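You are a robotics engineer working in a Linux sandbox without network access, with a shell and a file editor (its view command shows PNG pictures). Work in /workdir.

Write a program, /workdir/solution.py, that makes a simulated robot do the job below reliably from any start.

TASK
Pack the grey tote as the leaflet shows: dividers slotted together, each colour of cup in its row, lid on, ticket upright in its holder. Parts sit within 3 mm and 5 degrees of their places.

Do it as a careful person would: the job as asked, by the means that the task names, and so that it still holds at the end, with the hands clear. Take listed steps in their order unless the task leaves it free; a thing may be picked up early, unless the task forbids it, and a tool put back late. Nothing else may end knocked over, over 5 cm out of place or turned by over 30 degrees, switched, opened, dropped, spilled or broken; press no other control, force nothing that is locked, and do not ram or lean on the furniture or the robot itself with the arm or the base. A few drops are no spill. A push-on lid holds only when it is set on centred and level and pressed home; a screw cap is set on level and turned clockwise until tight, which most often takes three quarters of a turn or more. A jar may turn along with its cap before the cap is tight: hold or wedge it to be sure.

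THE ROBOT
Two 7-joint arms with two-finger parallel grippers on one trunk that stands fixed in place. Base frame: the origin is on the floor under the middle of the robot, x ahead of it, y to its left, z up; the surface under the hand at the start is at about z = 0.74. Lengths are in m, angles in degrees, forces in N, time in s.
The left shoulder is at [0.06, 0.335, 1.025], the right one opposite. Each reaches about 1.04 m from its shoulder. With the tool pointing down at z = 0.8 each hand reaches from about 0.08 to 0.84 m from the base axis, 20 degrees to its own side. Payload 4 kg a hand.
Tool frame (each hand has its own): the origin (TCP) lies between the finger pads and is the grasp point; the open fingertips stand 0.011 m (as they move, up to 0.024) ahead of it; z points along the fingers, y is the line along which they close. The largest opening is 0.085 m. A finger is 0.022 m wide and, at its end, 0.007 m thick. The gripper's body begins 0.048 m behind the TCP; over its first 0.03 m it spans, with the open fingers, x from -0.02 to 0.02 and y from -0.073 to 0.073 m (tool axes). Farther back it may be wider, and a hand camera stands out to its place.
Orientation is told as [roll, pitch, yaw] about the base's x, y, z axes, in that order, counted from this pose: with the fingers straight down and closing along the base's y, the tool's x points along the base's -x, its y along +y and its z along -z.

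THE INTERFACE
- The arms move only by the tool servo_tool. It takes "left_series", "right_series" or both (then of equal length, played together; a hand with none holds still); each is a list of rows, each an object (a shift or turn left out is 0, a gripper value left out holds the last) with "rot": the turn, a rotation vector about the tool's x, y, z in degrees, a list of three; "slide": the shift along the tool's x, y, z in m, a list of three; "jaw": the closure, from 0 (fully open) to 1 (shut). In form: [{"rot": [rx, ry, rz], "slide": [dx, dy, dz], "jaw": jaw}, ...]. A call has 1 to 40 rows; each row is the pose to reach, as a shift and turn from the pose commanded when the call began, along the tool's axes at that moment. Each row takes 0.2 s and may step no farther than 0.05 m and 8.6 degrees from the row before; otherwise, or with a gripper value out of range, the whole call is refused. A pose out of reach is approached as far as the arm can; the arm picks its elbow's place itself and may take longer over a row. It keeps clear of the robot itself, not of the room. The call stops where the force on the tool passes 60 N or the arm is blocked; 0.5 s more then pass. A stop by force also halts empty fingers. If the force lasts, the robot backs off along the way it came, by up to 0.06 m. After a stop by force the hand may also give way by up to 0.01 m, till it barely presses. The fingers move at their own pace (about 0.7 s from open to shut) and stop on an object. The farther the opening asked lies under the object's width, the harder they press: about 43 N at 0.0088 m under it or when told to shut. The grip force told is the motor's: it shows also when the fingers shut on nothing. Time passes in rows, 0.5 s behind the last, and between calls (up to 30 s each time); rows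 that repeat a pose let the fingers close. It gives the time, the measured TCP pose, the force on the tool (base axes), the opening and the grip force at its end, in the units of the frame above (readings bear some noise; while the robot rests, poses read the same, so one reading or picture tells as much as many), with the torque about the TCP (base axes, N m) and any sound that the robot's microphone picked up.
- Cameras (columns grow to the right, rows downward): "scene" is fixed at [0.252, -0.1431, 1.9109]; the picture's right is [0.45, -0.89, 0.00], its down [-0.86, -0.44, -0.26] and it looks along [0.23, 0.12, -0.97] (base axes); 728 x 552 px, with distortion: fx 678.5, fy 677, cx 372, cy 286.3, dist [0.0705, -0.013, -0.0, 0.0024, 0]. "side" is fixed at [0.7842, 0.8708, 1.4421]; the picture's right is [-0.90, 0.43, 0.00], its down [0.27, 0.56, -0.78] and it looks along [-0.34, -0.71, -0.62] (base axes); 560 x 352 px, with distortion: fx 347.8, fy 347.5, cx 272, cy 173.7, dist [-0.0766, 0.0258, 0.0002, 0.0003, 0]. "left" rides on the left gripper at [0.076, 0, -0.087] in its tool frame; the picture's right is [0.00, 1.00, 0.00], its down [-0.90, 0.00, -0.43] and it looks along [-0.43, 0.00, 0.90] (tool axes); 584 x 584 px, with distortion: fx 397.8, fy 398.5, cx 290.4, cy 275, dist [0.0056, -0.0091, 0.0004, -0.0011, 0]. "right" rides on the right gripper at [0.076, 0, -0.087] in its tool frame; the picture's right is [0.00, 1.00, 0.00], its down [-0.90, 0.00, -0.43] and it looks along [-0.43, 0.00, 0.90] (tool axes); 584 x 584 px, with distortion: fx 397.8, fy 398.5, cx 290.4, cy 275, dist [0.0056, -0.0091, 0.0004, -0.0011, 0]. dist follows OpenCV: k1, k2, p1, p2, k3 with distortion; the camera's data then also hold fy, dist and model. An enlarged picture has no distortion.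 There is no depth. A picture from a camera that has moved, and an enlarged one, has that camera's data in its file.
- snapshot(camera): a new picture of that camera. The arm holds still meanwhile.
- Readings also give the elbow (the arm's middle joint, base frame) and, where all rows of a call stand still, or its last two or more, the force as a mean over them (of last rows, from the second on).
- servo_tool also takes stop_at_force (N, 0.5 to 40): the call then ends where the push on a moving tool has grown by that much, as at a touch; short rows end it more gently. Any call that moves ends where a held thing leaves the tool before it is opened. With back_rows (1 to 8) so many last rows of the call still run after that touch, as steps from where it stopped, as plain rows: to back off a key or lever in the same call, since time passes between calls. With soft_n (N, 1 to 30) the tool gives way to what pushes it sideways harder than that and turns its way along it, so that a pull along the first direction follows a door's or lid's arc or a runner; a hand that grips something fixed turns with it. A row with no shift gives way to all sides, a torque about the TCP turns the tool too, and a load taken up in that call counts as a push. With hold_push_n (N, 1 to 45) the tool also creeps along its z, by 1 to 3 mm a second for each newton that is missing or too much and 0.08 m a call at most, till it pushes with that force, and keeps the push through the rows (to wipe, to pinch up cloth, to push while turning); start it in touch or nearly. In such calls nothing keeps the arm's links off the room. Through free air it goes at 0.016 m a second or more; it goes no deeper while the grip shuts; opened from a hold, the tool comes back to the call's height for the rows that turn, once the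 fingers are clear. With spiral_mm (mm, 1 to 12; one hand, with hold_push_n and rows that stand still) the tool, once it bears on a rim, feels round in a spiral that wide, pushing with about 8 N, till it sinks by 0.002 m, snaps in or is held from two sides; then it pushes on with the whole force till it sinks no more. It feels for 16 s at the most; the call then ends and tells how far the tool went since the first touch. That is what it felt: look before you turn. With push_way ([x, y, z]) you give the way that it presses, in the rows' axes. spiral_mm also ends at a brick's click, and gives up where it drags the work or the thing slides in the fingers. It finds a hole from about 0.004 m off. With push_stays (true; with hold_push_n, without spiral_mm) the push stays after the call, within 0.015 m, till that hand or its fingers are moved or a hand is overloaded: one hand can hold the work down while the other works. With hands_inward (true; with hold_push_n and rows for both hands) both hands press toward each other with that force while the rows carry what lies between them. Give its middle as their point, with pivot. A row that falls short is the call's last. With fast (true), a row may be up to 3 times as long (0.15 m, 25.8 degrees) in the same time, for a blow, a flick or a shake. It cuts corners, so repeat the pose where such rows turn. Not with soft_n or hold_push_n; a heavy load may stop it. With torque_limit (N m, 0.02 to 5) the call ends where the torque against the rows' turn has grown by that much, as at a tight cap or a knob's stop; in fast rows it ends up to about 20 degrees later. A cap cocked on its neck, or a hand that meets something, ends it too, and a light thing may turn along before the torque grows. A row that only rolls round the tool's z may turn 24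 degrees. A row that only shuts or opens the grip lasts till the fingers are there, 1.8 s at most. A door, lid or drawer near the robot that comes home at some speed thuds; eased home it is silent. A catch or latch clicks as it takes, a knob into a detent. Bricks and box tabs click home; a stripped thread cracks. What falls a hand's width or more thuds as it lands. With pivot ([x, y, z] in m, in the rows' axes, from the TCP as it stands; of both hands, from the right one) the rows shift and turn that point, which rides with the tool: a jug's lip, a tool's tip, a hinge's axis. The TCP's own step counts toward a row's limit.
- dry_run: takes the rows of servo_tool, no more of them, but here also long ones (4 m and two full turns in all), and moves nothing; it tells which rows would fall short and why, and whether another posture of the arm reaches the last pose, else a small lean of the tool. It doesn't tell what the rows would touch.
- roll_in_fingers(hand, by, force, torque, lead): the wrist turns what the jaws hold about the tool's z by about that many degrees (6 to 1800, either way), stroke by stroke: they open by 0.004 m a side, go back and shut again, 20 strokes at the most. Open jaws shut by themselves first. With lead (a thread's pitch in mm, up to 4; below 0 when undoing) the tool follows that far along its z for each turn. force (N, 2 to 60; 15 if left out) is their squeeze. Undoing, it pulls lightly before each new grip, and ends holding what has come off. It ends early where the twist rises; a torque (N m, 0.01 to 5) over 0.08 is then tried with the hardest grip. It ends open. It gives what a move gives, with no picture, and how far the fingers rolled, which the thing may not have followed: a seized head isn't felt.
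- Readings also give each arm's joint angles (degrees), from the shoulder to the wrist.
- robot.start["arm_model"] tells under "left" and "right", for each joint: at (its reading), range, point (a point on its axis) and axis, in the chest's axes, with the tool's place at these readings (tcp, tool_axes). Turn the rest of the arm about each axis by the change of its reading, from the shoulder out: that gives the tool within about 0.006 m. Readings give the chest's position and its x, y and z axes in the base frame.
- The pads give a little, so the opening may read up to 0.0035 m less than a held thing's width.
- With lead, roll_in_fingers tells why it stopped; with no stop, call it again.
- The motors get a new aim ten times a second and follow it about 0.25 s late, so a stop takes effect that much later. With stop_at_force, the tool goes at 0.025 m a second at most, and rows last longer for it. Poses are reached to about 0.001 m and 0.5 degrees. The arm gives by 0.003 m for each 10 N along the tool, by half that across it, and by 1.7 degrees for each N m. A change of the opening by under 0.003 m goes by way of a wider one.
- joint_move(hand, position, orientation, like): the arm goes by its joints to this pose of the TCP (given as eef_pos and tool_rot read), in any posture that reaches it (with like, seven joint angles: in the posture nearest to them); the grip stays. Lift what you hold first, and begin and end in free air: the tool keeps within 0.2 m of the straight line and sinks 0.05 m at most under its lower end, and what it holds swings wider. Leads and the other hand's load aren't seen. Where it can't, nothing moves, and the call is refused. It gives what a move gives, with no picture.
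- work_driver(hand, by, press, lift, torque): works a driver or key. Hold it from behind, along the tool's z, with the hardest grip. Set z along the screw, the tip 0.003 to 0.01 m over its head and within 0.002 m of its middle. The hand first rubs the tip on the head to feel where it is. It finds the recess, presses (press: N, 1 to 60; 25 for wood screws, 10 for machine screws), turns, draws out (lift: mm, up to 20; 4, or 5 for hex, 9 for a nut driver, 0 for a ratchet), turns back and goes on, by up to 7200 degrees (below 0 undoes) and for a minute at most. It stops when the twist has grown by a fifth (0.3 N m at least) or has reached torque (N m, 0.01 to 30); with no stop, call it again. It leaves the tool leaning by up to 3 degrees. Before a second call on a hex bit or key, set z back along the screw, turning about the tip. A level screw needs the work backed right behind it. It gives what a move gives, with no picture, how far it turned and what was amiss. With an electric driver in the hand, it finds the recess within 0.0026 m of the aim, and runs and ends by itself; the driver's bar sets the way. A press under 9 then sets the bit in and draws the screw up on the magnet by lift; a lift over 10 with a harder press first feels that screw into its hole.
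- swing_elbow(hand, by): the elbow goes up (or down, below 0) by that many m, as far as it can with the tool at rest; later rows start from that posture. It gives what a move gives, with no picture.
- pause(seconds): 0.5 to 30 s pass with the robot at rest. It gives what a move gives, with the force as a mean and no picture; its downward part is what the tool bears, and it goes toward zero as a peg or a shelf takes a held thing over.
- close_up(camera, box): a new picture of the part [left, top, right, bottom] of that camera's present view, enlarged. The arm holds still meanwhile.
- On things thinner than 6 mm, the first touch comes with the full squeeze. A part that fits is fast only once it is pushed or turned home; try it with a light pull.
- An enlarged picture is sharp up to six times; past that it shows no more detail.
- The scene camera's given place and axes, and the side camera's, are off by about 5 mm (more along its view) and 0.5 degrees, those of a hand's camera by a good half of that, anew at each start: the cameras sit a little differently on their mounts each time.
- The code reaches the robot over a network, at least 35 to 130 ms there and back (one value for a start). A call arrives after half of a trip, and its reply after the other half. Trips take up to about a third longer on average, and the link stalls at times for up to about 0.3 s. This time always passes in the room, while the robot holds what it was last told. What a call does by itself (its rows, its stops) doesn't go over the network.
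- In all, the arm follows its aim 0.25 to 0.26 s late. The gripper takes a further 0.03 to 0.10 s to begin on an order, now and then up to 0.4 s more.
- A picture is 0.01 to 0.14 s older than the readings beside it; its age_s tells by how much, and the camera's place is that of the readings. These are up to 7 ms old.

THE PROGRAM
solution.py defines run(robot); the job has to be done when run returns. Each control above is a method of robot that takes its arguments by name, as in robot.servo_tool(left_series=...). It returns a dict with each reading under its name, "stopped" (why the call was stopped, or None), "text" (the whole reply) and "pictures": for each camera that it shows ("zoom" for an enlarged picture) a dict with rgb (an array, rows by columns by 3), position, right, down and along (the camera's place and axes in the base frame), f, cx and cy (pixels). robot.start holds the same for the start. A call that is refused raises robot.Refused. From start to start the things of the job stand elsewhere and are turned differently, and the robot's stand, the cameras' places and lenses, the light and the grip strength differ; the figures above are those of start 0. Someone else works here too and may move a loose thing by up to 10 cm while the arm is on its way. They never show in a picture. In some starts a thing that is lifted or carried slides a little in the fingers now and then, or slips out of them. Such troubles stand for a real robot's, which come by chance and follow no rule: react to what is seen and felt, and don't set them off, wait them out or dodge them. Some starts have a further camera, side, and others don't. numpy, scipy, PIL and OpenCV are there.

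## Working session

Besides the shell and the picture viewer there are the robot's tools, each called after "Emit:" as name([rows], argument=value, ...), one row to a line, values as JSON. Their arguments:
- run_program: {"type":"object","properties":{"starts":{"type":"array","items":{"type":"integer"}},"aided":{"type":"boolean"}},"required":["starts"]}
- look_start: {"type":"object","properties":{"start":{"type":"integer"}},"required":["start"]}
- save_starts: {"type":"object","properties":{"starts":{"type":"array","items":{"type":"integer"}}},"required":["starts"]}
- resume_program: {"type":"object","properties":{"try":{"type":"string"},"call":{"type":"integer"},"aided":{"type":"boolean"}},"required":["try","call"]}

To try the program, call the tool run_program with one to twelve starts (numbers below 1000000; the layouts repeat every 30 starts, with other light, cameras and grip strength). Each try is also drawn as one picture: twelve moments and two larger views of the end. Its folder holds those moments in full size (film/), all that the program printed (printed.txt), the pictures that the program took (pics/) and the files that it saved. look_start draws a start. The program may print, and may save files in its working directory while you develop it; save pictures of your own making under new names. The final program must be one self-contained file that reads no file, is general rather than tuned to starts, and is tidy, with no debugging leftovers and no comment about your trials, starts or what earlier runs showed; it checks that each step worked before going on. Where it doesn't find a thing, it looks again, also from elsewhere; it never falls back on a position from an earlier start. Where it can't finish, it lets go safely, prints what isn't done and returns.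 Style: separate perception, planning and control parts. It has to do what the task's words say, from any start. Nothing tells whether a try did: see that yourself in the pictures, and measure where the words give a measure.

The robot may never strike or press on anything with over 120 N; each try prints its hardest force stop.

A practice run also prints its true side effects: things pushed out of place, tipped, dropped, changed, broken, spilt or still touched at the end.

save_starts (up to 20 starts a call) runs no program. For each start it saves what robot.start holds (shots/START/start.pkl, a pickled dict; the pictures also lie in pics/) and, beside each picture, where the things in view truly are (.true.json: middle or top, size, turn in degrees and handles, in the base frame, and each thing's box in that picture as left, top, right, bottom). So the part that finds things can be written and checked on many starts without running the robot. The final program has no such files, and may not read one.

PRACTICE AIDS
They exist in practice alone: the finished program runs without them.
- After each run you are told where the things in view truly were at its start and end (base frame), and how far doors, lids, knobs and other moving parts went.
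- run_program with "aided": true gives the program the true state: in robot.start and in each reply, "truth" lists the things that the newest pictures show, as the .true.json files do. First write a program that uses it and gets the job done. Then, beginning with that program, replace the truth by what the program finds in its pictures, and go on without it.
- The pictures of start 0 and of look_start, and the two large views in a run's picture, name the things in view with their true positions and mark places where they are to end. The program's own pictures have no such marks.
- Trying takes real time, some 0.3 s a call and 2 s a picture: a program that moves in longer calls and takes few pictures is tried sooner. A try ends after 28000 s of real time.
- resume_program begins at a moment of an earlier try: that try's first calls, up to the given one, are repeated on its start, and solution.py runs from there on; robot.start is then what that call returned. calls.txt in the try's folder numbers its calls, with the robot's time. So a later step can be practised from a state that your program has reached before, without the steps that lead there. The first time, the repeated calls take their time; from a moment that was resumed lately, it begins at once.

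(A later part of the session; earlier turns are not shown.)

```bash
cd /workdir && cat src/g_control.py src/j_job.py
```

```text
# ================================================================== control


class Setback(Exception):
    """A step went wrong; the scene has to be looked at again before going on."""


class Lost(Setback):
    """What the hand held has left it."""


def jaw_for(opening):
    """The closure that gives this opening."""
    return float(np.interp(opening / MM, (0, 13, 16.7, 25.5, 34.4, 55.5, 59.5, 85), (1, 0.845, 0.8, 0.7, 0.6, 0.35, 0.3, 0)))


class Arm:
    """One arm: its readings, its moves and its camera.

    Rows count from the commanded pose, which is not told; aim estimates it. Each
    move ends with an error of its own, so aim takes over only a share of that.
    """

    def __init__(self, robot, side):
        self.robot, self.side, self.mount = robot, side, Mount()
        self.load, self.grip = None, None
        self.read(robot.start)
        self.aim = self.tool

    def read(self, reply):
        def value(name):
            return reply[f"{self.side}_{name}"]

        axes = Rotation.from_euler("xyz", value("tool_rot"), degrees=True).as_matrix()
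        self.tool = Pose(value("eef_pos"), axes @ DOWN)
        self.opening, self.force = value("width"), np.array(value("wrist_force"))
        roll = value("joint angles")[6] * DEG
        self.twist = bearing(self.side, self.tool) + np.pi + (-roll if self.side == "left" else roll)

    @property
    def bulk(self):
        return bulk(self.opening, self.load)

    def send(self, rows, **options):
        """Plays rows; tells why they were stopped, if they were."""
        reply = self.robot.servo_tool(**{f"{self.side}_series": rows}, **options)
        self.read(reply)
        if reply["stopped"] or "hold_push_n" in options:
            self.aim = self.tool
        if self.load and "left the tool" in (reply["stopped"] or ""):
            raise Lost("it slipped out of the fingers")
        return reply["stopped"]

    def follow(self, poses, opening=None, **options):
        for first in range(0, len(poses), 20):
            steps = [self.aim.step_to(pose) for pose in poses[first:first + 20]]
            rows = [{"slide": step[:3].tolist(), "rot": (step[3:] / DEG).tolist()} for step in steps]
            if opening is not None:
                rows[0]["jaw"] = jaw_for(opening)
            stopped = self.send(rows, **options)
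            if stopped:
                return stopped
            self.aim = self.aim @ Pose.of(steps[-1])
        error = self.aim.step_to(self.tool)
        self.aim = self.aim @ Pose.of(error * (1 if norm(error[:3]) > 0.012 else 0.4 if len(poses) == 1 else 0.15))
        return None

    def move(self, *goals, stride=0.035, opening=None):
        """Moves through free air by way of these poses."""
        poses, start, twist = [], self.aim, self.twist
        for goal in goals:
            poses += between(self.side, start, goal, stride, 7 * DEG, twist)
            start, twist = goal, None
        stopped = self.follow(poses, opening)
        if stopped or norm(self.tool.p - start.p) > 0.02:
            raise Setback(f"the {self.side} arm did not get there: {stopped}")

    def feel(self, goal, force):
        """Moves slowly to the goal; tells whether it met this force on the way."""
        return bool(self.follow(between(self.side, self.aim, goal, 0.02, 3 * DEG, self.twist), stop_at_force=force))

    def settle(self, goal, within=0.6 * MM):
        """Corrects what is left of the last move's error."""
        for _ in range(6):
            error = self.tool.step_to(goal)
            if norm(error[:3] @ self.tool.R[:2].T) < within and norm(error[:3]) < 2 * within \
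                    and norm(error[3:]) < 0.3 * DEG:
                break
            self.move(goal, stride=0.005)

    def lower(self, goal, clearance, force):
        """Comes straight down on the goal, slowly over the last stretch; gives the height that is left."""
        above = goal.shifted(Z * clearance)
        self.move(above, stride=0.012)
        self.settle(above, MM)
        self.feel(goal, force)
        return self.tool.p[2] - goal.p[2]

    def press(self, force, rows=6):
        """Presses straight down, then eases off."""
        down = -Z @ self.tool.R
        self.send([{"slide": [0, 0, 0]}] * rows, hold_push_n=force, push_way=down.tolist())
        self.send([{"slide": (-down * force * 0.5 * MM).tolist()}])

    def set_fingers(self, opening):
        self.send([{"jaw": jaw_for(opening)}])

    def holds(self):
        return self.grip is not None and self.grip.reads[0] < self.opening < self.grip.reads[1]

    def raise_elbow(self):
        self.read(self.robot.swing_elbow(hand=self.side, by=0.15))

    def look(self):
        picture = self.robot.snapshot(camera=self.side)["pictures"][self.side]
        return View(picture, self.mount, self.opening, self.grip.sunk if self.load else 0.0)


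class Mover:
    """Takes the arms about the scene, clear of what stands in it."""

    def __init__(self, robot, scene):
        self.scene = scene
        self.arms = {side: Arm(robot, side) for side in SHOULDERS}

    def arm(self, side):
        """The arm of this side, with the other one out of its way."""
        for other in self.arms.values():
            if other.side != side:
                self.park(other)
        return self.arms[side]

    def park(self, arm):
        if norm(arm.tool.p - PARKS[arm.side].p) > 0.03:
            self.travel(arm, [PARKS[arm.side]])

    def lift(self, arm, terrain=None):
        """Raises the hand until it and its load are clear of all things."""
        clear = (terrain or self.scene.terrain()).hover(arm.tool, arm.bulk)
        if clear.p[2] > arm.tool.p[2] + 8 * MM:
            arm.move(clear, stride=0.012)

    def travel(self, arm, goals, opening=None):
        """Goes to the first of the goals to which there is a clear way."""
        terrain = self.scene.terrain()
        points = arm.bulk if opening is None else np.concatenate([arm.bulk, bulk(opening)])
        if not terrain.room(arm.tool(points)):
            arm.move(terrain.hover(arm.tool, points), stride=0.012)
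        for goal in itertools.islice(goals, 4):
            way = route(arm.side, arm.tool, goal, terrain, points)
            if way:
                return arm.move(*way, opening=opening)
        raise Setback(f"the {arm.side} arm has no clear way")

    def hover(self, arm, tool, opening=None):
        points = arm.bulk if opening is None else bulk(opening)
        self.travel(arm, [self.scene.terrain().hover(tool, points)], opening)

    def look_at(self, arm, target, distance, slant=(0, 0, 0), twists=None, opening=None):
        points = arm.bulk if opening is None else bulk(opening)
        self.travel(arm, viewpoints(arm.side, arm.tool, np.array(target), distance, self.scene.terrain(),
                                    points, slant, twists), opening)
        return arm.look()


# ================================================================== the job
# ------------------------------------------------------------- looking about


def towards(side, pose, axis):
    """That one of the two directions along an axis of the pose which is nearer to the arm's shoulder."""
    way = unit(pose.R @ axis * (1, 1, 0))
    return way if way @ (SHOULDERS[side] - pose.p) > 0 else -way


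def broadside(pose):
    """The twists at which the pose's x axis lies across the picture."""
    return [pose.yaw + np.pi / 2, pose.yaw - np.pi / 2]


class Scout:
    """Keeps the scene up to date by looking."""

    SWEEP = {"left": ((0.78, 0.38), (0.5, 0.38), (0.55, 0.1)),
             "right": ((0.5, -0.42), (0.82, -0.44), (0.82, -0.12), (0.5, -0.1))}
    SLANTS = ((-0.1, 0, 0), (-0.3, 0.3, 0), (0.2, -0.1, 0))

    def __init__(self, mover):
        self.mover, self.scene = mover, mover.scene
        self.sweeps = itertools.count()

    def sweep(self):
        """Pictures of the whole table, each time from somewhat elsewhere."""
        slant, views = self.SLANTS[next(self.sweeps) % len(self.SLANTS)], []
        for side, spots in self.SWEEP.items():
            arm = self.mover.arm(side)
            views += [self.mover.look_at(arm, (*spot, TABLE), 0.48, slant, opening=0.085) for spot in spots]
        return views

    def orbit(self, side):
        """Pictures of the tote from all round, with the hand turned all ways."""
        arm, tote = self.mover.arm(side), self.scene.tote
        ahead, aside = heading(tote.p - SHOULDERS[side]), tote.R[:, 1]
        return [self.mover.look_at(arm, tote(Z * TOTE[2]), distance, aside * slant, [ahead + roll * DEG])
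                for roll, distance, slant in ((270, 0.26, 0), (225, 0.33, 0.6), (180, 0.24, 0), (180, 0.42, 0),
                                              (135, 0.33, -0.6), (90, 0.26, 0))]

    def get_bearings(self):
        """Finds the tote, learns from it how the cameras sit, and then finds the parts."""
        scene, views = self.scene, self.sweep()
        scene.leaflet = find_leaflet(views)
        scene.tote = find_tote(views, Ground(cell=3 * MM), find_lid(views))
        if scene.tote is None or scene.leaflet is None:
            raise Setback("the tote or the leaflet is not in sight")
        close = self.orbit("right") + self.orbit("left")
        mounts = [arm.mount for arm in self.mover.arms.values()]
        fit = fit_edges(views + close, tote_edges, scene.tote, slack(6, 6, 0.3, 0.05, 0.05, 2), 16, mounts)
        for mount in mounts:
            mount.known = fit.good(0.75)
            mount.error = mount.error if mount.known else Pose()
        if not fit.good(0.75):
            raise Setback("the pictures of the tote disagree")
        scene.tote = Pose.flat(*fit.pose.p[:2], TABLE, fit.pose.yaw)
        self.find_holder(views + close)
        self.take_stock(views)

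    def find_holder(self, views):
        """Turns the tote's frame so that the ticket holder is on its -y wall."""
        turns = [self.scene.tote, self.scene.tote @ HALF_TURN]
        if not any((holder_darkness(views, tote) or 1) < 0.65 for tote in turns):
            for tote in turns:
                side = "left" if tote.R[1, 1] < 0 else "right"
                views.append(self.mover.look_at(self.mover.arm(side), tote(TICKET_PLACE.p), 0.25, -0.5 * tote.R[:, 1]))
        self.scene.tote = min(turns, key=lambda tote: holder_darkness(views, tote) or 0.85)

    def take_stock(self, views):
        """Lists anew the parts that are not packed yet."""
        scene, ground = self.scene, Ground()
        dividers = [part for part in find_standing_dividers(views, ground) if not self.within_tote(part)]
        scene.loose = dividers + [part for part in (find_standing_ticket(views, ground), find_lid(views)) if part]
        cups = find_cups(views, ground, scene.large_things())
        scene.loose += [cup for cup in cups if not self.within_tote(cup)]
        scene.border = min([scene.border] + [cup.middle[1] - 0.02 for cup in cups])
        scene.cloth = find_cloth(views)
        things = [part.middle[None] for part in scene.loose if part.upright] + [scene.leaflet(LEAFLET_WEDGE[:2])]
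        scene.flats = find_flats(views, np.concatenate(things + [scene.tote(corners(*block(TOTE)))]))

    def within_tote(self, part):
        return (np.abs(self.scene.tote.local(part.middle)[:2]) < TOTE[:2] / 2 + 0.01).all()

    def look_again(self):
        views = self.sweep()
        self.follow_tote(self.mover.arm("right"), views[-1])
        self.take_stock(views)

    def parts(self, name):
        """The loose parts of this name; looks for them if none is known."""
        if not self.scene.parts(name):
            self.look_again()
        if not self.scene.parts(name):
            raise Setback(f"no {name} is in sight")
        return self.scene.parts(name)

    def follow_tote(self, arm, view):
        """Measures the tote in this view, or else from higher up; tells whether the view sufficed."""
        scene = self.scene
        tote = track_tote([view], scene.tote, scene.covered)
        if tote is not None:
            scene.move_tote(tote)
            return True
        views = [self.mover.look_at(arm, scene.tote(Z * TOTE[2]), 0.42)]
        ground = Ground(scene.tote.p, (0.3, 0.3), 3 * MM)
        found = find_tote(views, ground, None, scene.tote.yaw + np.arange(-45, 46, 2.5) * DEG)
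        tote = found and track_tote(views, found, scene.covered)
        if tote is None:
            raise Setback("the tote is not in sight")
        scene.move_tote(tote)
        return False

    def close_views(self, arm, part):
        """Views from which a loose part can be measured well."""
        if part.kind == "cup":
            return [] if part.upright else [self.mover.look_at(arm, part.middle, 0.22)]
        across = towards(arm.side, part.pose, Y)
        slants = {"ticket": (0.5, -0.4), "lid": (0.5, -0.1)}.get(part.kind, (0,))
        return [self.mover.look_at(arm, part.middle, 0.22 if part.kind == "ticket" else 0.3, across * slant,
                                   broadside(part.pose)) for slant in slants]

    def measure(self, part, views):
        pose = remeasure(part, views)
        if pose is None:
            self.scene.loose.remove(part)
            self.look_again()
            raise Setback(f"the {part.name} is no longer where it was")
        shift, part.pose = pose @ part.pose.inverse(), pose
        return shift


# ------------------------------------------------------------------- packing


class Packer:
    """Does the job's steps; each one checks its own outcome."""

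    def __init__(self, robot):
        self.scene = Scene()
        self.mover = Mover(robot, self.scene)
        self.scout = Scout(self.mover)

    def steps(self):
        yield "the first look round", self.begin
        for kind, place in DIVIDER_PLACES:
            yield f"a {kind}", functools.partial(self.pack_divider, kind, place)
        for colour, place in CUP_PLACES:
            yield f"a {colour} cup", functools.partial(self.pack_cup, colour, place)
        yield "the lid", self.pack_lid
        yield "the ticket", self.pack_ticket

    def begin(self):
        for arm in self.mover.arms.values():
            self.mover.park(arm)
            arm.raise_elbow()
        self.scout.get_bearings()

    def plan(self, parts, grips, place):
        transfer = plan_transfer(self.scene, parts, grips, stances(parts[0].kind, self.scene.tote @ place))
        return transfer and replace(transfer, put=self.scene.tote.inverse() @ transfer.put)

    def take(self, transfer):
        """Measures a part from close by, grips it and lifts it clear."""
        arm, part, grip, taken = self.mover.arm(transfer.side), transfer.part, transfer.grip, transfer.taken
        views = self.scout.close_views(arm, part)
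        if views:
            taken = self.scout.measure(part, views) @ taken
        self.mover.hover(arm, taken @ grip.tool, grip.free)
        taken = self.scout.measure(part, views + [arm.look()]) @ taken
        goal = taken @ grip.tool
        clearance = np.concatenate(part.solids)[:, 2].max() + 6 * MM - goal(bulk(grip.free))[:, 2].min()
        if arm.lower(goal, clearance, 6) > 3 * MM:
            raise Setback(f"the fingers met something on their way to the {part.name}")
        arm.settle(goal)
        arm.grip = grip
        arm.set_fingers(grip.hold)
        if not arm.holds():
            raise Setback(f"the fingers missed the {part.name}")
        (self.scene.packed if part.place else self.scene.loose).remove(part)
        arm.load = Part(part.kind, grip.tool.inverse(), part.colour)
        self.mover.lift(arm)
        if not arm.holds():
            raise Lost(f"the {part.name} did not come along")
        return arm

    def bring(self, arm, put):
        """Brings the load over its place in the tote, which is measured from there; gives the last view."""
        for _ in range(3):
            self.mover.hover(arm, self.scene.tote @ put @ arm.load.pose.inverse())
            view = arm.look()
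            if not arm.holds():
                raise Lost(f"the {arm.load.name} slipped out of the fingers")
            if self.scout.follow_tote(arm, view.without(arm.tool(arm.load.pose(SOLIDS[arm.load.kind][0])))):
                return view
        raise Setback("the tote does not stay in place")

    def release(self, arm, place=None):
        """Lets go of the load and lifts the hand; gives the part as it should stand."""
        part = Part(arm.load.kind, arm.tool @ arm.load.pose, arm.load.colour, place)
        arm.set_fingers(arm.grip.free)
        arm.load = arm.grip = None
        (self.scene.packed if place else self.scene.loose).append(part)
        self.mover.lift(arm)
        return part

    def pack_divider(self, kind, place):
        transfer = self.plan(self.scout.parts(kind), GRIPS[kind], place)
        if transfer is None:
            raise Setback(f"no arm can get at the {kind}")
        arm = self.take(transfer)
        for _ in range(4):
            self.bring(arm, transfer.put)
            goal = self.scene.tote @ transfer.put @ transfer.grip.tool
            if arm.lower(goal.shifted(-Z * 2 * MM), TOTE[2] + 8 * MM, 15) < 14 * MM:
                break
        else:
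            raise Setback(f"the {kind} does not go in")
        arm.press(15)
        part = self.release(arm, place)
        part.pose = self.scene.tote @ place
        view = self.mover.look_at(arm, part.middle, 0.3, 0.5 * towards(arm.side, part.pose, Y), broadside(part.pose))
        self.scout.follow_tote(arm, view)
        fit = fit_edges([view], MODELS[kind], self.scene.tote @ place, slack(0.3, 0.2, 4, 0.1, 2, 0.1), 8)
        note("divider", fit, self.scene.tote @ place)

    def pack_cup(self, colour, place):
        for _ in range(4):
            cups = self.scout.parts(f"{colour} cup")
            standing = [cup for cup in cups if cup.upright]
            transfer = standing and self.plan(standing, INNER_GRIPS, place)
            if transfer:
                return self.set_cup(transfer, place)
            self.stage_cup(cups, place)
        raise Setback(f"no {colour} cup could be brought within reach")

    def stage_cup(self, cups, place):
        transfer = plan_staging(self.scene, cups, self.scene.tote @ place)
        if transfer is None:
            raise Setback(f"no arm can get at a {cups[0].name}")
        arm = self.take(transfer)
        goal = transfer.put @ transfer.grip.tool
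        self.mover.hover(arm, goal)
        if not arm.holds():
            raise Lost(f"the {arm.load.name} slipped out of the fingers")
        arm.lower(goal.shifted(-Z * 1.5 * MM), 0.02, 4)
        self.release(arm)

    def set_cup(self, transfer, place):
        arm = self.take(transfer)
        view = self.bring(arm, transfer.put)
        expected = arm.tool @ arm.load.pose
        seen = held_cup(view, expected)
        note("held", seen, expected)
        if seen is None:
            raise Lost(f"the {arm.load.name} is not on the fingers")
        off = seen(Z * 0.01) - expected(Z * 0.01)
        goal = self.scene.tote @ transfer.put @ transfer.grip.tool
        goal = goal.shifted(Z * MM - goal.R @ arm.tool.R.T @ off)
        if arm.lower(goal, TOTE[2] + 3 * MM, 4) > 8 * MM:
            raise Setback(f"the {arm.load.name} does not go in")
        arm.settle(Pose((*goal.p[:2], arm.tool.p[2]), goal.R))
        part = self.release(arm, place)
        view = arm.look()
        self.scout.follow_tote(arm, view)
        colour, pose, score = standing_cup([view], self.scene.tote @ place)
        note("cup", pose, self.scene.tote @ place, score)
        part.pose = pose

    def pack_lid(self):
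        transfer = self.plan(self.scout.parts("lid"), GRIPS["lid"], LID_PLACE)
        if transfer is None:
            raise Setback("no arm can get at the lid")
        arm = self.take(transfer)
        goal = self.scene.tote @ transfer.put @ transfer.grip.tool
        self.mover.hover(arm, goal)
        arm.lower(goal.shifted(-Z * 3 * MM), 0.02, 15)
        arm.press(25)
        part = self.release(arm, LID_PLACE)
        views = self.scout.close_views(arm, part)
        fit = fit_edges(views, lid_edges, self.scene.tote @ LID_PLACE, slack(4, 4, 4, 2, 2, 2), 8)
        note("lid", fit, self.scene.tote @ LID_PLACE)
        self.scout.follow_tote(arm, views[-1])

    def pack_ticket(self):
        transfer = self.plan(self.scout.parts("ticket"), GRIPS["ticket"], TICKET_PLACE)
        if transfer is None:
            raise Setback("no arm can get at the ticket")
        arm = self.take(transfer)
        for along in (0, 2.5, -2.5, 5, -5):
            self.bring(arm, transfer.put)
            goal = self.scene.tote @ transfer.put @ transfer.grip.tool
            mouth = goal.shifted(self.scene.tote.R @ (along * MM, -1.2 * MM, 0.014))
            if arm.lower(mouth, 0.045, 4) < 4 * MM:
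                break
        else:
            raise Setback("the ticket does not go in")
        arm.feel(goal.shifted(self.scene.tote.R @ (along * MM, 0, -MM)), 5)
        part = self.release(arm, TICKET_PLACE)
        views = self.scout.close_views(arm, part)
        note("ticket", fit_edges(views, ticket_top_edges, self.scene.tote @ TICKET_PLACE, slack(3, 3, 4, 3, 3, 3), 8),
             self.scene.tote @ TICKET_PLACE)

    def regroup(self):
        """Frees the hands after a setback."""
        for arm in self.mover.arms.values():
            if arm.grip is not None:
                free, arm.load, arm.grip = arm.grip.free, None, None
                arm.set_fingers(free)
            self.mover.lift(arm)


def ticket_top_edges(view, pose):
    edges = MODELS["ticket"](view, pose)
    return edges[edges[:, 0, 2] > 0.028]


def run(robot):
    packer = Packer(robot)
    steps = list(packer.steps())
    for index, (name, step) in enumerate(steps):
        for _ in range(4):
            try:
                step()
                break
            except Setback as trouble:
                print(f"{name}: {trouble}")
                packer.regroup()
        else:
            print("Not done:", ", ".join(name for name, _ in steps[index:]))
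            break
    for arm in packer.mover.arms.values():
        packer.mover.park(arm)
```

```bash
cd /workdir && cat dev/x_debug.py dev/t.py dev/build.sh; ls runs
```

```text
# ---- development only
import pickle, time, traceback
_log = open('log.txt', 'w'); _data = []; _n = [0]; _t0 = time.time(); _job = [None]
np.set_printoptions(precision=1, suppress=True, linewidth=200)
def log(*a): print(f'[{_n[0]}]', *a, file=_log, flush=True)
def _fmt(p): return f'{p.p*1000} yaw {p.yaw/DEG:.1f} tilt {p.tilt/DEG:.1f}'
def note(tag, a, ref=None, *more):
    if isinstance(a, Fit): more = more + (a.support, int(a.shown)); a = a.pose
    log('NOTE', tag, None if a is None else ref.step_to(a) * [1e3, 1e3, 1e3, 57.3, 57.3, 57.3], *[round(float(m), 2) for m in more])
class _Robot:
    def __init__(s, r): s.r = r; s.start = r.start; s.Refused = r.Refused
    def __getattr__(s, name):
        f = getattr(s.r, name)
        def call(**k):
            d = f(**k); _n[0] += 1
            if name != 'snapshot':
                side = k.get('hand') or ('left' if 'left_series' in k else 'right'); rows = k.get(side + '_series', [])
                w = np.array(d[side + '_eef_pos']) - WRIST * (Rotation.from_euler('xyz', d[side + '_tool_rot'], degrees=True).as_matrix() @ DOWN)[:, 2] - SHOULDERS[side]
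                e = np.array(d[side + '_elbow']) - SHOULDERS[side]; u = unit(w); dev = angle_between(e - u * (e @ u), Z - u * u[2]) / DEG
                log('  ', name[:5], side[0], len(rows), {a: b for a, b in k.items() if a in ('stop_at_force', 'hold_push_n')} or '', np.array(d[side + '_eef_pos']) * 1000, f"w{d[side+'_width']*1000:.1f} el{dev:.0f} F", np.array(d[side + '_wrist_force']), 'STOP ' + d['stopped'][:75] if d['stopped'] else '', 'SOUND ' + str(d['sound']) if d.get('sound') else '')
            return d
        return call
_look = Arm.look
def _look2(s):
    v = _look(s); stack = [f.name for f in traceback.extract_stack()[:-1] if f.name not in ('run', '_run', '<module>', 'wrapped', '_run_code', '_run_module_as_main', 'run_path', '_run_module_code', 'look_at')][-4:]
    _data.append(dict(call=_n[0], side=s.side, p=s.tool.p, R=s.tool.R, opening=s.opening, mount=(s.mount.error.p, s.mount.error.R), known=s.mount.known, tag='/'.join(stack), sunk=s.grip.sunk if s.load else 0.0,
                      scene=_dump(_job[0].scene), load=s.load and (s.load.kind, s.load.pose.p, s.load.pose.R)))
    pickle.dump(_data, open('data.pkl', 'wb')); log('   look', len(_data) - 1, s.side[0], _data[-1]['tag']); return v
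Arm.look = _look2
def _dump(sc):
    P = lambda p: p and (p.p, p.R)
    return dict(tote=P(sc.tote), leaflet=P(sc.leaflet), border=sc.border, loose=[(q.kind, P(q.pose), q.colour) for q in sc.loose], packed=[(q.kind, P(q.pose), q.colour, P(q.place)) for q in sc.packed])
def _wrap(cls, name, before=None, after=None):
    f = getattr(cls, name)
    def wrapped(*a, **k):
        if before: before(*a, **k)
        try: r = f(*a, **k)
        except Setback as e:
            if not hasattr(e, 'seen'): e.seen = 1; log('SETBACK', name, e)
            raise
        if after: after(r, *a, **k)
        return r
    setattr(cls, name, wrapped)
_wrap(Packer, '__init__', after=lambda r, s, robot: _job.__setitem__(0, s))
_wrap(Packer, 'take', lambda s, t: log('TAKE', t.part.name, _fmt(t.part.pose), t.side, f'cost {t.cost:.2f} free {t.grip.free} pitch {np.arctan2(-t.grip.tool.R[0,2],-t.grip.tool.R[2,2])/DEG:.0f}'))
_wrap(Scout, 'take_stock', after=lambda r, s, v: [log('STOCK', p.name, _fmt(p.pose)) for p in s.scene.loose] + [log('STOCK flats', len(s.scene.flats), 'cloth', len(s.scene.cloth), 'tote', _fmt(s.scene.tote))])
_wrap(Scout, 'measure', after=lambda r, s, p, v: log('MEASURE', p.name, _fmt(p.pose), 'shift', (p.pose.p - r.inverse()(p.pose.p)) * 1000))
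_wrap(Scene, 'move_tote', lambda s, p: log('TOTE', _fmt(p)))
_wrap(Arm, 'lower', after=lambda r, *a: log(f'LOWER left {r*1000:.1f}'))
for _name in dir(Packer):
    if _name.startswith('pack_') or _name in ('begin', 'regroup'): _wrap(Packer, _name, lambda *a, _name=_name, **k: log('STEP', _name, *[x for x in a if isinstance(x, str)], f't={time.time()-_t0:.0f} cpu={time.process_time():.0f}'))
_run = run
def run(robot):
    try: _run(_Robot(robot))
    except Exception: traceback.print_exc(file=_log); _log.flush(); raise
    log('END', f't={time.time()-_t0:.0f} cpu={time.process_time():.0f}')
"""helpers for offline tests of the src parts"""
import sys, glob, json, os, re, time
sys.path.insert(0,'/workdir/dev')
import numpy as np, cv2
from util import loadpic, truth, mont
src=''.join(open(f).read() for f in sorted(glob.glob('/workdir/src/*.py')))
open('/tmp/sol.py','w').write(src); sys.path.insert(0,'/tmp')
import importlib, sol
from sol import *
np.set_printoptions(precision=2,suppress=True,linewidth=160)
def mkview(png,mount=None,opening=0.085):
    v=View(loadpic(png),mount or Mount(),opening); v.name=png; return v
def draw(view,items=(),mask=True,scale=1):
    im=np.clip(view.rgb[:,:,::-1]*1.2,0,255).astype(np.uint8).copy()
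    if mask: im[view.free<.5,2]=np.minimum(im[view.free<.5,2].astype(int)+50,255)
    im=cv2.resize(im,None,fx=scale,fy=scale,interpolation=cv2.INTER_CUBIC)
    for it in items:
        pose,model=it[:2]; col=it[2] if len(it)>2 else (0,0,255)
        for u,v in (place_edges(view,pose,model)[1]+.5)*scale-.5:
            if 0<=u<im.shape[1]-1 and 0<=v<im.shape[0]-1: im[int(round(v)),int(round(u))]=col
    return im
def survey(s,run='010'):
    d=f'/workdir/runs/{run}_start{s}/pics'; ml,mr=Mount(),Mount()
    return [mkview(f,ml) for f in sorted(glob.glob(d+'/*_left.png'))[1:3]]+[mkview(f,mr) for f in sorted(glob.glob(d+'/*_right.png'))[1:5]]
def true_tote(s):
    t=[t for t in truth(s%30) if 'tote' in t['name']][0]
    return Pose.flat(*t['centre'][:2],0.74,t['yaw']*DEG)@Pose((0,.0035,0))
def show(p): return f"{np.round(p.p*1000,1)} yaw {p.yaw/DEG:.2f} tilt {p.tilt/DEG:.2f}"
import pickle
def runviews(run,s):
    d=f'/workdir/runs/{run}_start{s}'; data=pickle.load(open(d+'/data.pkl','rb')); fs=[f for f in sorted(glob.glob(d+'/pics/*.png')) if '/000_' not in f]
    ms={'left':Mount(),'right':Mount()}; out=[]
    for f,e in zip(fs,data):
        v=mkview(f,ms[e['side']],e['opening']); v.tag=e['tag']; v.side=e['side']; v.tool=Pose(e['p'],e['R']); v.exact=Pose(e['pos'],e['axes']); v.opening=e['opening']; out.append(v)
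    return out,ms
def mstep(m): return np.round(Pose().step_to(m.error)*[1e3,1e3,1e3,57.3,57.3,57.3],2)
def P(t): return t and Pose(*t)
def replay(run,s=None):
    d=glob.glob(f'/workdir/runs/{run}_start{s if s is not None else "*"}')[0]; data=pickle.load(open(d+'/data.pkl','rb')); fs=[f for f in sorted(glob.glob(d+'/pics/*.png'),key=lambda f:int(os.path.basename(f).split('_')[0])) if '/000_' not in f]
    class L:
        def __len__(s): return len(data)
        def __getitem__(s,i):
            if isinstance(i,slice): return [s[k] for k in range(len(data))[i]]
            e=data[i]; m=Mount(); m.error=Pose(*e['mount']); m.known=e['known']
            if not m.known:
                k=[q for q in data if q['side']==e['side'] and q['known']]
                if k: m.error=Pose(*k[0]['mount'])
            v=View(loadpic(fs[i]),m,e['opening'],e['sunk']); v.name=fs[i]; v.tag=e['tag']; v.side=e['side']; v.tool=Pose(e['p'],e['R']); v.opening=e['opening']; sc=e['scene']
            v.scene=Scene(P(sc['tote']),P(sc['leaflet']),[Part(k,P(p),c) for k,p,c in sc['loose']],[Part(k,P(p),c,P(q)) for k,p,c,q in sc['packed']],border=sc['border'])
            v.load=e['load'] and Part(e['load'][0],Pose(*e['load'][1:])); return v
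    return L()
def sheet(ims,cols=4,scale=1,out='v/a.png'):
    ims=[cv2.resize(i,None,fx=scale,fy=scale,interpolation=cv2.INTER_AREA if scale<1 else cv2.INTER_CUBIC) for i in ims]; ims+=[0*ims[0]]*(-len(ims)%cols)
    cv2.imwrite('/workdir/'+out,np.vstack([np.hstack(ims[i:i+cols]) for i in range(0,len(ims),cols)]))
#!/bin/bash
# usage: dev/build.sh [extra.py]  -> solution.py
cd /workdir; cat src/*.py "$@" > solution.py; python3 -m py_compile solution.py && rm -rf __pycache__ && wc -l solution.py
003_start0
004_start0
005_start0
006_start0
007_start0
008_start0
008_start2
008_start5
009_start0
010_start1
010_start11
010_start13
010_start18
010_start2
010_start3
010_start5
010_start7
011_start1
011_start3
012_start2
012_start3
013_start1
013_start11
013_start12
013_start15
013_start19
013_start4
013_start6
013_start9
014_start0
014_start1
015_start0
015_start1
015_start4
015_start6
```

```bash
cd /workdir && for s in 0 1; do echo "=== $s"; grep -v "^\[[0-9]*\]    " runs/015_start$s/log.txt | cut -c1-170 | head -150; done; ls runs/015_start0 runs/015_start0/film
```

```text
=== 0
[0] STEP begin t=0 cpu=1
[47] STOCK long divider [466.3 361.9 747.8] yaw 89.4 tilt 0.0
[47] STOCK long divider [492.8 366.8 748. ] yaw 89.5 tilt 0.0
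[47] STOCK short divider [413.5 400.2 747.9] yaw 89.5 tilt 0.0
[47] STOCK short divider [439.8 362.4 747.9] yaw 89.6 tilt 0.0
[47] STOCK short divider [387.2 400.5 747.9] yaw 89.5 tilt 0.0
[47] STOCK ticket [385.9 254.7 750.1] yaw 89.5 tilt 0.4
[47] STOCK lid [671.3 420.8 746.4] yaw 28.3 tilt 0.2
[47] STOCK green cup [ 696.8 -125.8  740. ] yaw 0.0 tilt 0.0
[47] STOCK green cup [ 499.2 -386.6  748.1] yaw -0.0 tilt 0.0
[47] STOCK white cup [ 575.3 -385.4  748. ] yaw -0.0 tilt 0.0
[47] STOCK green cup [ 403.7 -179.8  747.7] yaw 0.0 tilt 0.0
[47] STOCK white cup [ 551.5 -121.5  740.5] yaw 0.0 tilt 0.0
[47] STOCK white cup [ 506.8 -217.7  749.2] yaw -0.0 tilt 0.0
[47] STOCK white cup [ 855.5 -350.   741. ] yaw 0.0 tilt 0.0
[47] STOCK blue cup [ 424.1 -467.7  740.1] yaw 0.0 tilt 0.0
[47] STOCK blue cup [ 746.9 -311.2  764.3] yaw 0.1 tilt 86.3
[47] STOCK blue cup [ 576.9 -218.5  747.7] yaw 0.0 tilt 0.0
[47] STOCK green cup [ 370.1 -372.5  740.6] yaw -0.0 tilt 0.0
[47] STOCK blue cup [ 660.1 -496.   740.4] yaw -0.0 tilt 0.0
[47] STOCK flats 168 cloth 16955 tote [481.2  58.  740. ] yaw 96.5 tilt 0.0
[47] STEP pack_divider long divider t=176 cpu=29
[47] TAKE long divider [492.8 366.8 748. ] yaw 89.5 tilt 0.0 left cost 1.12 free 0.012 pitch -0
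[50] MEASURE long divider [493.2 365.1 748. ] yaw 89.6 tilt 0.0 shift [ 0.4 -1.7  0. ]
[52] MEASURE long divider [493.  365.1 748.1] yaw 89.6 tilt 0.0 shift [-0.1 -0.   0.1]
[54] LOWER left 0.3
[56] SETBACK take it slipped out of the fingers
[56] STEP regroup t=210 cpu=30
[57] STEP pack_divider long divider t=211 cpu=30
[57] TAKE long divider [466.3 361.9 747.8] yaw 89.4 tilt 0.0 left cost 1.73 free 0.012 pitch -0
[59] MEASURE long divider [466.6 367.4 747.9] yaw 89.6 tilt 0.0 shift [0.3 5.5 0. ]
[61] MEASURE long divider [466.5 367.5 747.9] yaw 89.6 tilt 0.0 shift [-0.1  0.1 -0. ]
[63] LOWER left -0.4
[70] TOTE [481.  58. 740.] yaw 96.7 tilt 0.0
[72] LOWER left 3.7
[78] TOTE [479.8  60.5 740. ] yaw 96.6 tilt 0.0
[78] NOTE divider [-0.   0.  -1.8 -0.   0.2  0. ] 0.81 120.0
[78] STEP pack_divider long divider t=278 cpu=32
[94] TOTE [479.2  59.9 740. ] yaw 96.7 tilt 0.0
[94] STOCK long divider [491.8 364.9 748.5] yaw 89.5 tilt 0.1
[94] STOCK short divider [412.8 404.4 748.7] yaw 89.7 tilt 0.1
[94] STOCK short divider [386.4 404.6 748.2] yaw 89.7 tilt 0.0
[94] STOCK short divider [439.  366.8 748.8] yaw 89.6 tilt 0.1
[94] STOCK ticket [385.  254.4 749. ] yaw 89.1 tilt 0.1
[94] STOCK lid [670.7 419.6 747.2] yaw 28.3 tilt 0.1
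[94] STOCK green cup [ 403.2 -179.7  748.6] yaw 0.0 tilt 0.0
[94] STOCK white cup [ 506.2 -217.6  748.5] yaw -0.0 tilt 0.0
[94] STOCK green cup [ 368.8 -371.9  740.4] yaw -0.0 tilt 0.0
[94] STOCK white cup [ 574.3 -385.4  747.8] yaw -0.0 tilt 0.0
[94] STOCK green cup [ 696.7 -125.7  740.3] yaw 0.0 tilt 0.0
[94] STOCK white cup [ 551.2 -121.6  740.3] yaw 0.0 tilt 0.0
[94] STOCK green cup [ 498.4 -386.6  747.6] yaw -0.0 tilt 0.0
[94] STOCK blue cup [ 659.5 -496.   739.5] yaw 0.0 tilt 0.0
[94] STOCK white cup [ 855.5 -349.9  741.2] yaw 0.0 tilt 0.0
[94] STOCK blue cup [ 422.8 -468.4  739.7] yaw -0.0 tilt 0.1
[94] STOCK blue cup [ 747.5 -310.6  761.5] yaw 0.1 tilt 86.7
[94] STOCK blue cup [ 576.  -218.6  747.9] yaw 0.0 tilt 0.0
[94] STOCK flats 156 cloth 30924 tote [479.2  59.9 740. ] yaw 96.7 tilt 0.0
[94] TAKE long divider [491.8 364.9 748.5] yaw 89.5 tilt 0.1 left cost 0.69 free 0.012 pitch -0
[97] MEASURE long divider [492.6 364.4 748.5] yaw 89.5 tilt 0.1 shift [ 0.7 -0.4  0. ]
[99] MEASURE long divider [492.6 364.4 748.6] yaw 89.5 tilt 0.1 shift [ 0.1 -0.   0.1]
[101] LOWER left -0.3
[106] TOTE [480.1  60.1 740. ] yaw 96.4 tilt 0.0
[109] LOWER left 3.6
[115] TOTE [479.4  60.5 740. ] yaw 96.6 tilt 0.0
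[115] NOTE divider [ 0.   0.  -0.5 -0.  -0.2 -0. ] 0.82 120.0
[115] STEP pack_divider short divider t=412 cpu=47
[115] TAKE short divider [439.  366.8 748.8] yaw 89.6 tilt 0.1 left cost 1.50 free 0.012 pitch -0
[118] MEASURE short divider [439.6 362.1 748.9] yaw 89.6 tilt 0.1 shift [ 0.6 -4.8  0. ]
[120] MEASURE short divider [439.6 367.9 748.9] yaw 89.6 tilt 0.1 shift [-0.1  5.9  0.1]
[123] LOWER left -0.1
[127] TOTE [479.7  60.3 740. ] yaw 96.5 tilt 0.0
[129] LOWER left 2.8
[135] TOTE [478.1  60.4 740. ] yaw 96.6 tilt 0.0
[135] NOTE divider [-0.  -0.  -0.1  0.  -0.4  0. ] 0.89 90.0
[135] STEP pack_divider short divider t=472 cpu=49
[135] TAKE short divider [412.8 404.4 748.7] yaw 89.7 tilt 0.1 left cost 1.58 free 0.012 pitch -0
[137] MEASURE short divider [413.2 399.5 748.8] yaw 89.7 tilt 0.1 shift [ 0.4 -4.9  0. ]
[139] MEASURE short divider [413.4 400.1 748.7] yaw 89.6 tilt 0.1 shift [ 0.2  0.6 -0.1]
[142] LOWER left -0.0
[150] TOTE [478.2  60.9 740. ] yaw 96.6 tilt 0.0
[158] LOWER left 2.7
[164] TOTE [479.8  60.8 740. ] yaw 96.7 tilt 0.0
[164] NOTE divider [-0.  -0.   0.6  0.  -0.1  0. ] 0.89 90.0
[164] STEP pack_divider short divider t=543 cpu=52
[164] TAKE short divider [386.4 404.6 748.2] yaw 89.7 tilt 0.0 left cost 1.15 free 0.012 pitch -0
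[166] MEASURE short divider [386.6 399.7 748.2] yaw 89.7 tilt 0.0 shift [ 0.2 -4.8  0. ]
[168] MEASURE short divider [386.7 400.6 748.2] yaw 89.7 tilt 0.0 shift [ 0.1  0.8 -0. ]
[170] LOWER left -1.8
[176] TOTE [480.2  60.7 740. ] yaw 96.8 tilt 0.0
[178] LOWER left 2.2
[184] TOTE [481.3  61.7 740. ] yaw 96.5 tilt 0.0
[184] NOTE divider [-0.  -0.  -0.6  0.  -0.4  0. ] 0.89 90.0
[184] STEP pack_cup blue t=605 cpu=54
[184] TAKE blue cup [ 659.5 -496.   739.5] yaw 0.0 tilt 0.0 right cost 0.96 free 0.0 pitch -0
[187] MEASURE blue cup [ 659.3 -495.3  739. ] yaw 0.0 tilt 0.0 shift [-0.2  0.7 -0.5]
[189] LOWER left 0.7
[193] TOTE [481.6  61.8 740. ] yaw 96.5 tilt 0.0
[193] NOTE held [ 0.2  0.1  0.5  0.4 -0.1  0. ]
[197] LOWER left 0.2
[206] TOTE [481.7  62.  740. ] yaw 96.5 tilt 0.0
[206] NOTE cup [-0.7 -1.4  4.1 -0.  -0.   0. ] 0.61
[206] STEP pack_cup blue t=656 cpu=56
[206] TAKE blue cup [ 576.  -218.6  747.9] yaw 0.0 tilt 0.0 right cost 1.07 free 0.0 pitch -0
[208] MEASURE blue cup [ 576.7 -217.9  747.2] yaw 0.0 tilt 0.0 shift [ 0.7  0.7 -0.7]
[210] LOWER left 0.6
[214] TOTE [481.6  61.2 740. ] yaw 96.4 tilt 0.0
[214] NOTE held [ 0.1  0.3  0.2 -0.5 -0.  -0. ]
[216] LOWER left 0.4
[219] TOTE [481.7  61.2 740. ] yaw 96.4 tilt 0.0
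[219] NOTE cup [-1.4 -0.8  3.2 -0.   0.  -0. ] 0.66
[219] STEP pack_cup blue t=689 cpu=57
[219] TAKE blue cup [ 422.8 -468.4  739.7] yaw -0.0 tilt 0.1 right cost 1.20 free 0.0 pitch -0
[221] MEASURE blue cup [ 423.  -467.3  739.4] yaw -0.0 tilt 0.1 shift [ 0.3  1.1 -0.3]
[226] LOWER left -0.2
[231] TOTE [481.8  60.6 740. ] yaw 96.4 tilt 0.0
[231] NOTE held [-0.5  0.1  0.6 -0.   0.1  0. ]
[233] LOWER left 1.0
[238] TOTE [481.7  60.6 740. ] yaw 96.4 tilt 0.0
[238] NOTE cup [-0.8 -1.5  1.3  0.  -0.  -0. ] 0.68
[238] STEP pack_cup blue t=734 cpu=58
[238] TAKE blue cup [ 747.5 -310.6  761.5] yaw 0.1 tilt 86.7 right cost 2.31 free 0.06 pitch 110
[240] MEASURE blue cup [ 747.8 -312.7  762.3] yaw 0.0 tilt 86.8 shift [ 0.2 -2.1  0.8]
[242] MEASURE blue cup [ 748.  -311.5  761.5] yaw 0.7 tilt 85.7 shift [ 0.2  1.2 -0.9]
[244] LOWER left -0.4
[256] LOWER left 3.7
[258] TAKE blue cup [651.1 -91.2 762.5] yaw -33.5 tilt 86.9 right cost 2.36 free 0.06 pitch 57
[260] MEASURE blue cup [650.4 -91.2 762.2] yaw -33.5 tilt 86.9 shift [-0.6  0.  -0.3]
[262] MEASURE blue cup [650.4 -90.6 759.8] yaw -33.1 tilt 86.6 shift [-0.   0.6 -2.4]
[268] LOWER left 0.6
[276] LOWER left 2.4
[278] TAKE blue cup [ 660.4 -350.4  748.9] yaw 90.0 tilt 0.2 right cost 0.96 free 0.0 pitch -0
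[280] MEASURE blue cup [ 659.7 -354.4  747.6] yaw 90.0 tilt 0.2 shift [-0.8 -4.  -1.3]
[284] LOWER left -0.2
[288] TOTE [481.5  60.9 740. ] yaw 96.5 tilt 0.0
[288] NOTE held [-0.7  0.3  0.5  0.1  1.  -0. ]
[290] LOWER left 0.1
[295] TOTE [482.1  61.1 740. ] yaw 96.5 tilt 0.0
[295] NOTE cup [-0.6 -1.3  2.1  0.   0.   0. ] 0.58
[295] STEP pack_cup green t=883 cpu=65
[295] TAKE green cup [ 403.2 -179.7  748.6] yaw 0.0 tilt 0.0 left cost 0.96 free 0.0 pitch -0
[299] MEASURE green cup [ 403.8 -178.7  747.3] yaw -0.0 tilt 0.0 shift [ 0.6  0.9 -1.3]
[302] LOWER left -0.8
[307] TOTE [481.7  62.1 740. ] yaw 96.5 tilt 0.0
[307] NOTE held [ 0.4  0.1 -0.4 -0.3  1.1 -0. ]
[310] LOWER left -1.3
[319] TOTE [481.7  62.  740. ] yaw 96.5 tilt 0.0
[319] NOTE cup [ 0.2  0.6 -0.8  0.  -0.  -0. ] 0.95
[319] STEP pack_cup green t=943 cpu=67
[319] TAKE green cup [ 498.4 -386.6  747.6] yaw -0.0 tilt 0.0 right cost 0.71 free 0.0 pitch -0
=== 1
[0] STEP begin t=0 cpu=1
[47] STOCK long divider [522.5 349.4 748.4] yaw -89.5 tilt 0.0
[47] STOCK short divider [442.9 386.9 748.6] yaw -89.4 tilt 0.0
[47] STOCK short divider [496.1 349.6 748.5] yaw -89.5 tilt 0.0
[47] STOCK short divider [469.2 387.1 748.4] yaw -89.4 tilt 0.0
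[47] STOCK long divider [548.9 350.  748.5] yaw -89.5 tilt 0.0
[47] STOCK ticket [443.3 241.6 749.9] yaw 90.6 tilt 0.1
[47] STOCK lid [753.  399.4 747.2] yaw 114.4 tilt 0.3
[47] STOCK white cup [ 442.8 -539.6  740.3] yaw -0.0 tilt 0.0
[47] STOCK green cup [ 571.7 -238.5  748.6] yaw 0.0 tilt 0.0
[47] STOCK white cup [ 662.8 -240.7  748.6] yaw -0.0 tilt 0.0
[47] STOCK blue cup [ 849.7 -418.5  741.7] yaw 0.0 tilt 0.0
[47] STOCK green cup [ 640.7 -497.3  740.7] yaw -0.0 tilt 0.0
[47] STOCK white cup [ 723.2 -505.8  762.8] yaw -75.3 tilt 86.7
[47] STOCK blue cup [ 419.8 -352.6  741.7] yaw 0.0 tilt 0.0
[47] STOCK blue cup [ 800.4 -336.   762. ] yaw 0.0 tilt 88.1
[47] STOCK white cup [ 519.  -505.3  763.5] yaw -90.0 tilt 87.2
[47] STOCK green cup [ 490.6 -199.4  760.6] yaw 89.9 tilt 86.8
[47] STOCK blue cup [ 555.9 -356.8  749.1] yaw 0.0 tilt 0.1
[47] STOCK green cup [ 683.8 -416.1  742.9] yaw 0.0 tilt 0.0
[47] STOCK flats 170 cloth 14590 tote [585.1 -17.  740. ] yaw 24.8 tilt 0.0
[47] STEP pack_divider long divider t=177 cpu=30
[47] TAKE long divider [548.9 350.  748.5] yaw -89.5 tilt 0.0 left cost 1.07 free 0.012 pitch -0
[50] MEASURE long divider [549.  355.3 748.5] yaw -89.4 tilt 0.0 shift [0.1 5.3 0.1]
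[52] MEASURE long divider [549.7 355.2 748.7] yaw -89.5 tilt 0.0 shift [ 0.7 -0.1  0.1]
[56] LOWER left 1.1
[66] TOTE [585.2 -17.3 740. ] yaw 24.8 tilt 0.0
[70] LOWER left 1.9
[76] TOTE [584.6 -18.8 740. ] yaw 24.7 tilt 0.0
[76] NOTE divider [ 0.   0.  -0.3 -0.   0.   0. ] 0.83 120.0
[76] STEP pack_divider long divider t=257 cpu=32
[76] TAKE long divider [522.5 349.4 748.4] yaw -89.5 tilt 0.0 left cost 1.57 free 0.012 pitch -0
[78] MEASURE long divider [522.3 354.9 748.4] yaw -89.5 tilt 0.0 shift [-0.1  5.5  0.1]
[80] MEASURE long divider [523.  349.4 748.3] yaw -89.4 tilt 0.0 shift [ 0.7 -5.5 -0.1]
[87] LOWER left 0.2
[94] TOTE [584.7 -19.  740. ] yaw 24.6 tilt 0.0
[98] LOWER left 3.0
[104] TOTE [587.6 -18.7 740. ] yaw 24.6 tilt 0.0
[104] NOTE divider [ 0.   0.   0.5 -0.   0.   0. ] 0.82 120.0
[104] STEP pack_divider short divider t=328 cpu=34
[104] TAKE short divider [496.1 349.6 748.5] yaw -89.5 tilt 0.0 left cost 1.79 free 0.012 pitch -0
[106] MEASURE short divider [495.9 348.9 748.5] yaw -89.4 tilt 0.0 shift [-0.2 -0.7  0. ]
[108] MEASURE short divider [496.5 348.7 748.6] yaw -89.6 tilt 0.0 shift [ 0.6 -0.2  0.1]
[111] LOWER left -0.9
[120] TOTE [587.5 -18.3 740. ] yaw 24.7 tilt 0.0
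[122] LOWER left 29.4
[125] TOTE [586.6 -18.4 740. ] yaw 24.8 tilt 0.0
[128] LOWER left 29.1
[131] TOTE [586.  -19.2 740. ] yaw 25.0 tilt 0.0
[135] LOWER left 28.9
[138] TOTE [587.  -20.1 740. ] yaw 25.0 tilt 0.0
[140] LOWER left 29.2
[140] SETBACK pack_divider the short divider does not go in
[140] STEP regroup t=424 cpu=36
[142] STEP pack_divider short divider t=426 cpu=36
[142] TAKE short divider [469.2 387.1 748.4] yaw -89.4 tilt 0.0 left cost 1.88 free 0.012 pitch -0
[144] MEASURE short divider [468.8 386.1 748.5] yaw -89.5 tilt 0.0 shift [-0.4 -1.   0. ]
[146] MEASURE short divider [469.6 385.6 748.6] yaw -89.6 tilt 0.0 shift [ 0.8 -0.4  0.1]
[154] LOWER left -0.1
[165] TOTE [587.  -20.4 740. ] yaw 25.0 tilt 0.0
[167] LOWER left 47.5
[170] TOTE [588.5 -21.2 740. ] yaw 25.0 tilt 0.0
[175] LOWER left 47.2
[178] TOTE [588.6 -21.6 740. ] yaw 25.0 tilt 0.0
[180] LOWER left 47.1
[183] TOTE [589.  -22.5 740. ] yaw 25.1 tilt 0.0
[187] LOWER left 47.1
[187] SETBACK pack_divider the short divider does not go in
[187] STEP regroup t=527 cpu=39
[189] STEP pack_divider short divider t=531 cpu=39
[189] TAKE short divider [442.9 386.9 748.6] yaw -89.4 tilt 0.0 left cost 0.95 free 0.012 pitch -0
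[191] MEASURE short divider [442.9 391.7 748.6] yaw -89.5 tilt 0.0 shift [-0.   4.8  0.1]
[193] MEASURE short divider [443.2 391.7 748.5] yaw -89.6 tilt 0.0 shift [ 0.4 -0.  -0.2]
[200] LOWER left -0.5
[207] TOTE [590.8 -23.9 740. ] yaw 25.2 tilt 0.0
[215] LOWER left 70.8
[218] TOTE [590.6 -24.1 740. ] yaw 25.2 tilt 0.0
[220] LOWER left 41.0
[223] TOTE [590.  -22.9 740. ] yaw 25.2 tilt 0.0
[226] LOWER left 40.0
[229] TOTE [589.7 -21.9 740. ] yaw 25.1 tilt 0.0
[231] LOWER left 39.8
[231] SETBACK pack_divider the short divider does not go in
[231] STEP regroup t=631 cpu=42
[233] STEP pack_divider short divider t=636 cpu=42
[248] TOTE [588.4 -21.3 740. ] yaw 25.1 tilt 0.0
[248] STOCK ticket [444.4 241.5 750.3] yaw 90.6 tilt 0.1
[248] STOCK lid [753.  399.4 747.8] yaw 114.3 tilt 0.2
[248] STOCK white cup [ 442.3 -538.8  741.8] yaw 0.0 tilt 0.0
[248] STOCK green cup [ 640.3 -496.9  741.4] yaw 0.0 tilt 0.0
[248] STOCK blue cup [ 419.2 -351.7  741.6] yaw 0.0 tilt 0.0
[248] STOCK green cup [ 684.1 -415.7  749.6] yaw 0.0 tilt 0.0
[248] STOCK white cup [ 662.1 -240.3  748.4] yaw -0.0 tilt 0.0
[248] STOCK white cup [ 723.8 -505.   762.3] yaw -89.9 tilt 86.8
[248] STOCK green cup [ 571.3 -238.1  748.2] yaw -0.0 tilt 0.0
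[248] STOCK blue cup [ 848.7 -417.4  742.2] yaw 0.0 tilt 0.0
[248] STOCK white cup [ 518.9 -506.6  762.4] yaw -90.3 tilt 87.5
[248] STOCK blue cup [ 799.9 -335.9  761.9] yaw 0.1 tilt 86.5
[248] STOCK blue cup [ 555.4 -355.8  748.6] yaw -0.0 tilt 0.0
[248] STOCK flats 163 cloth 18900 tote [588.4 -21.3 740. ] yaw 25.1 tilt 0.0
[248] SETBACK pack_divider no short divider is in sight
[248] STEP regroup t=711 cpu=67
[249] END t=730 cpu=67
runs/015_start0:
calls.txt
data.pkl
film
film.png
log.txt
pics
printed.txt
solution.py

runs/015_start0/film:
00_0s.png
01_26s.png
02_71s.png
03_112s.png
04_146s.png
05_213s.png
06_272s.png
07_383s.png
08_480s.png
09_600s.png
10_819s.png
11_891s.png
```

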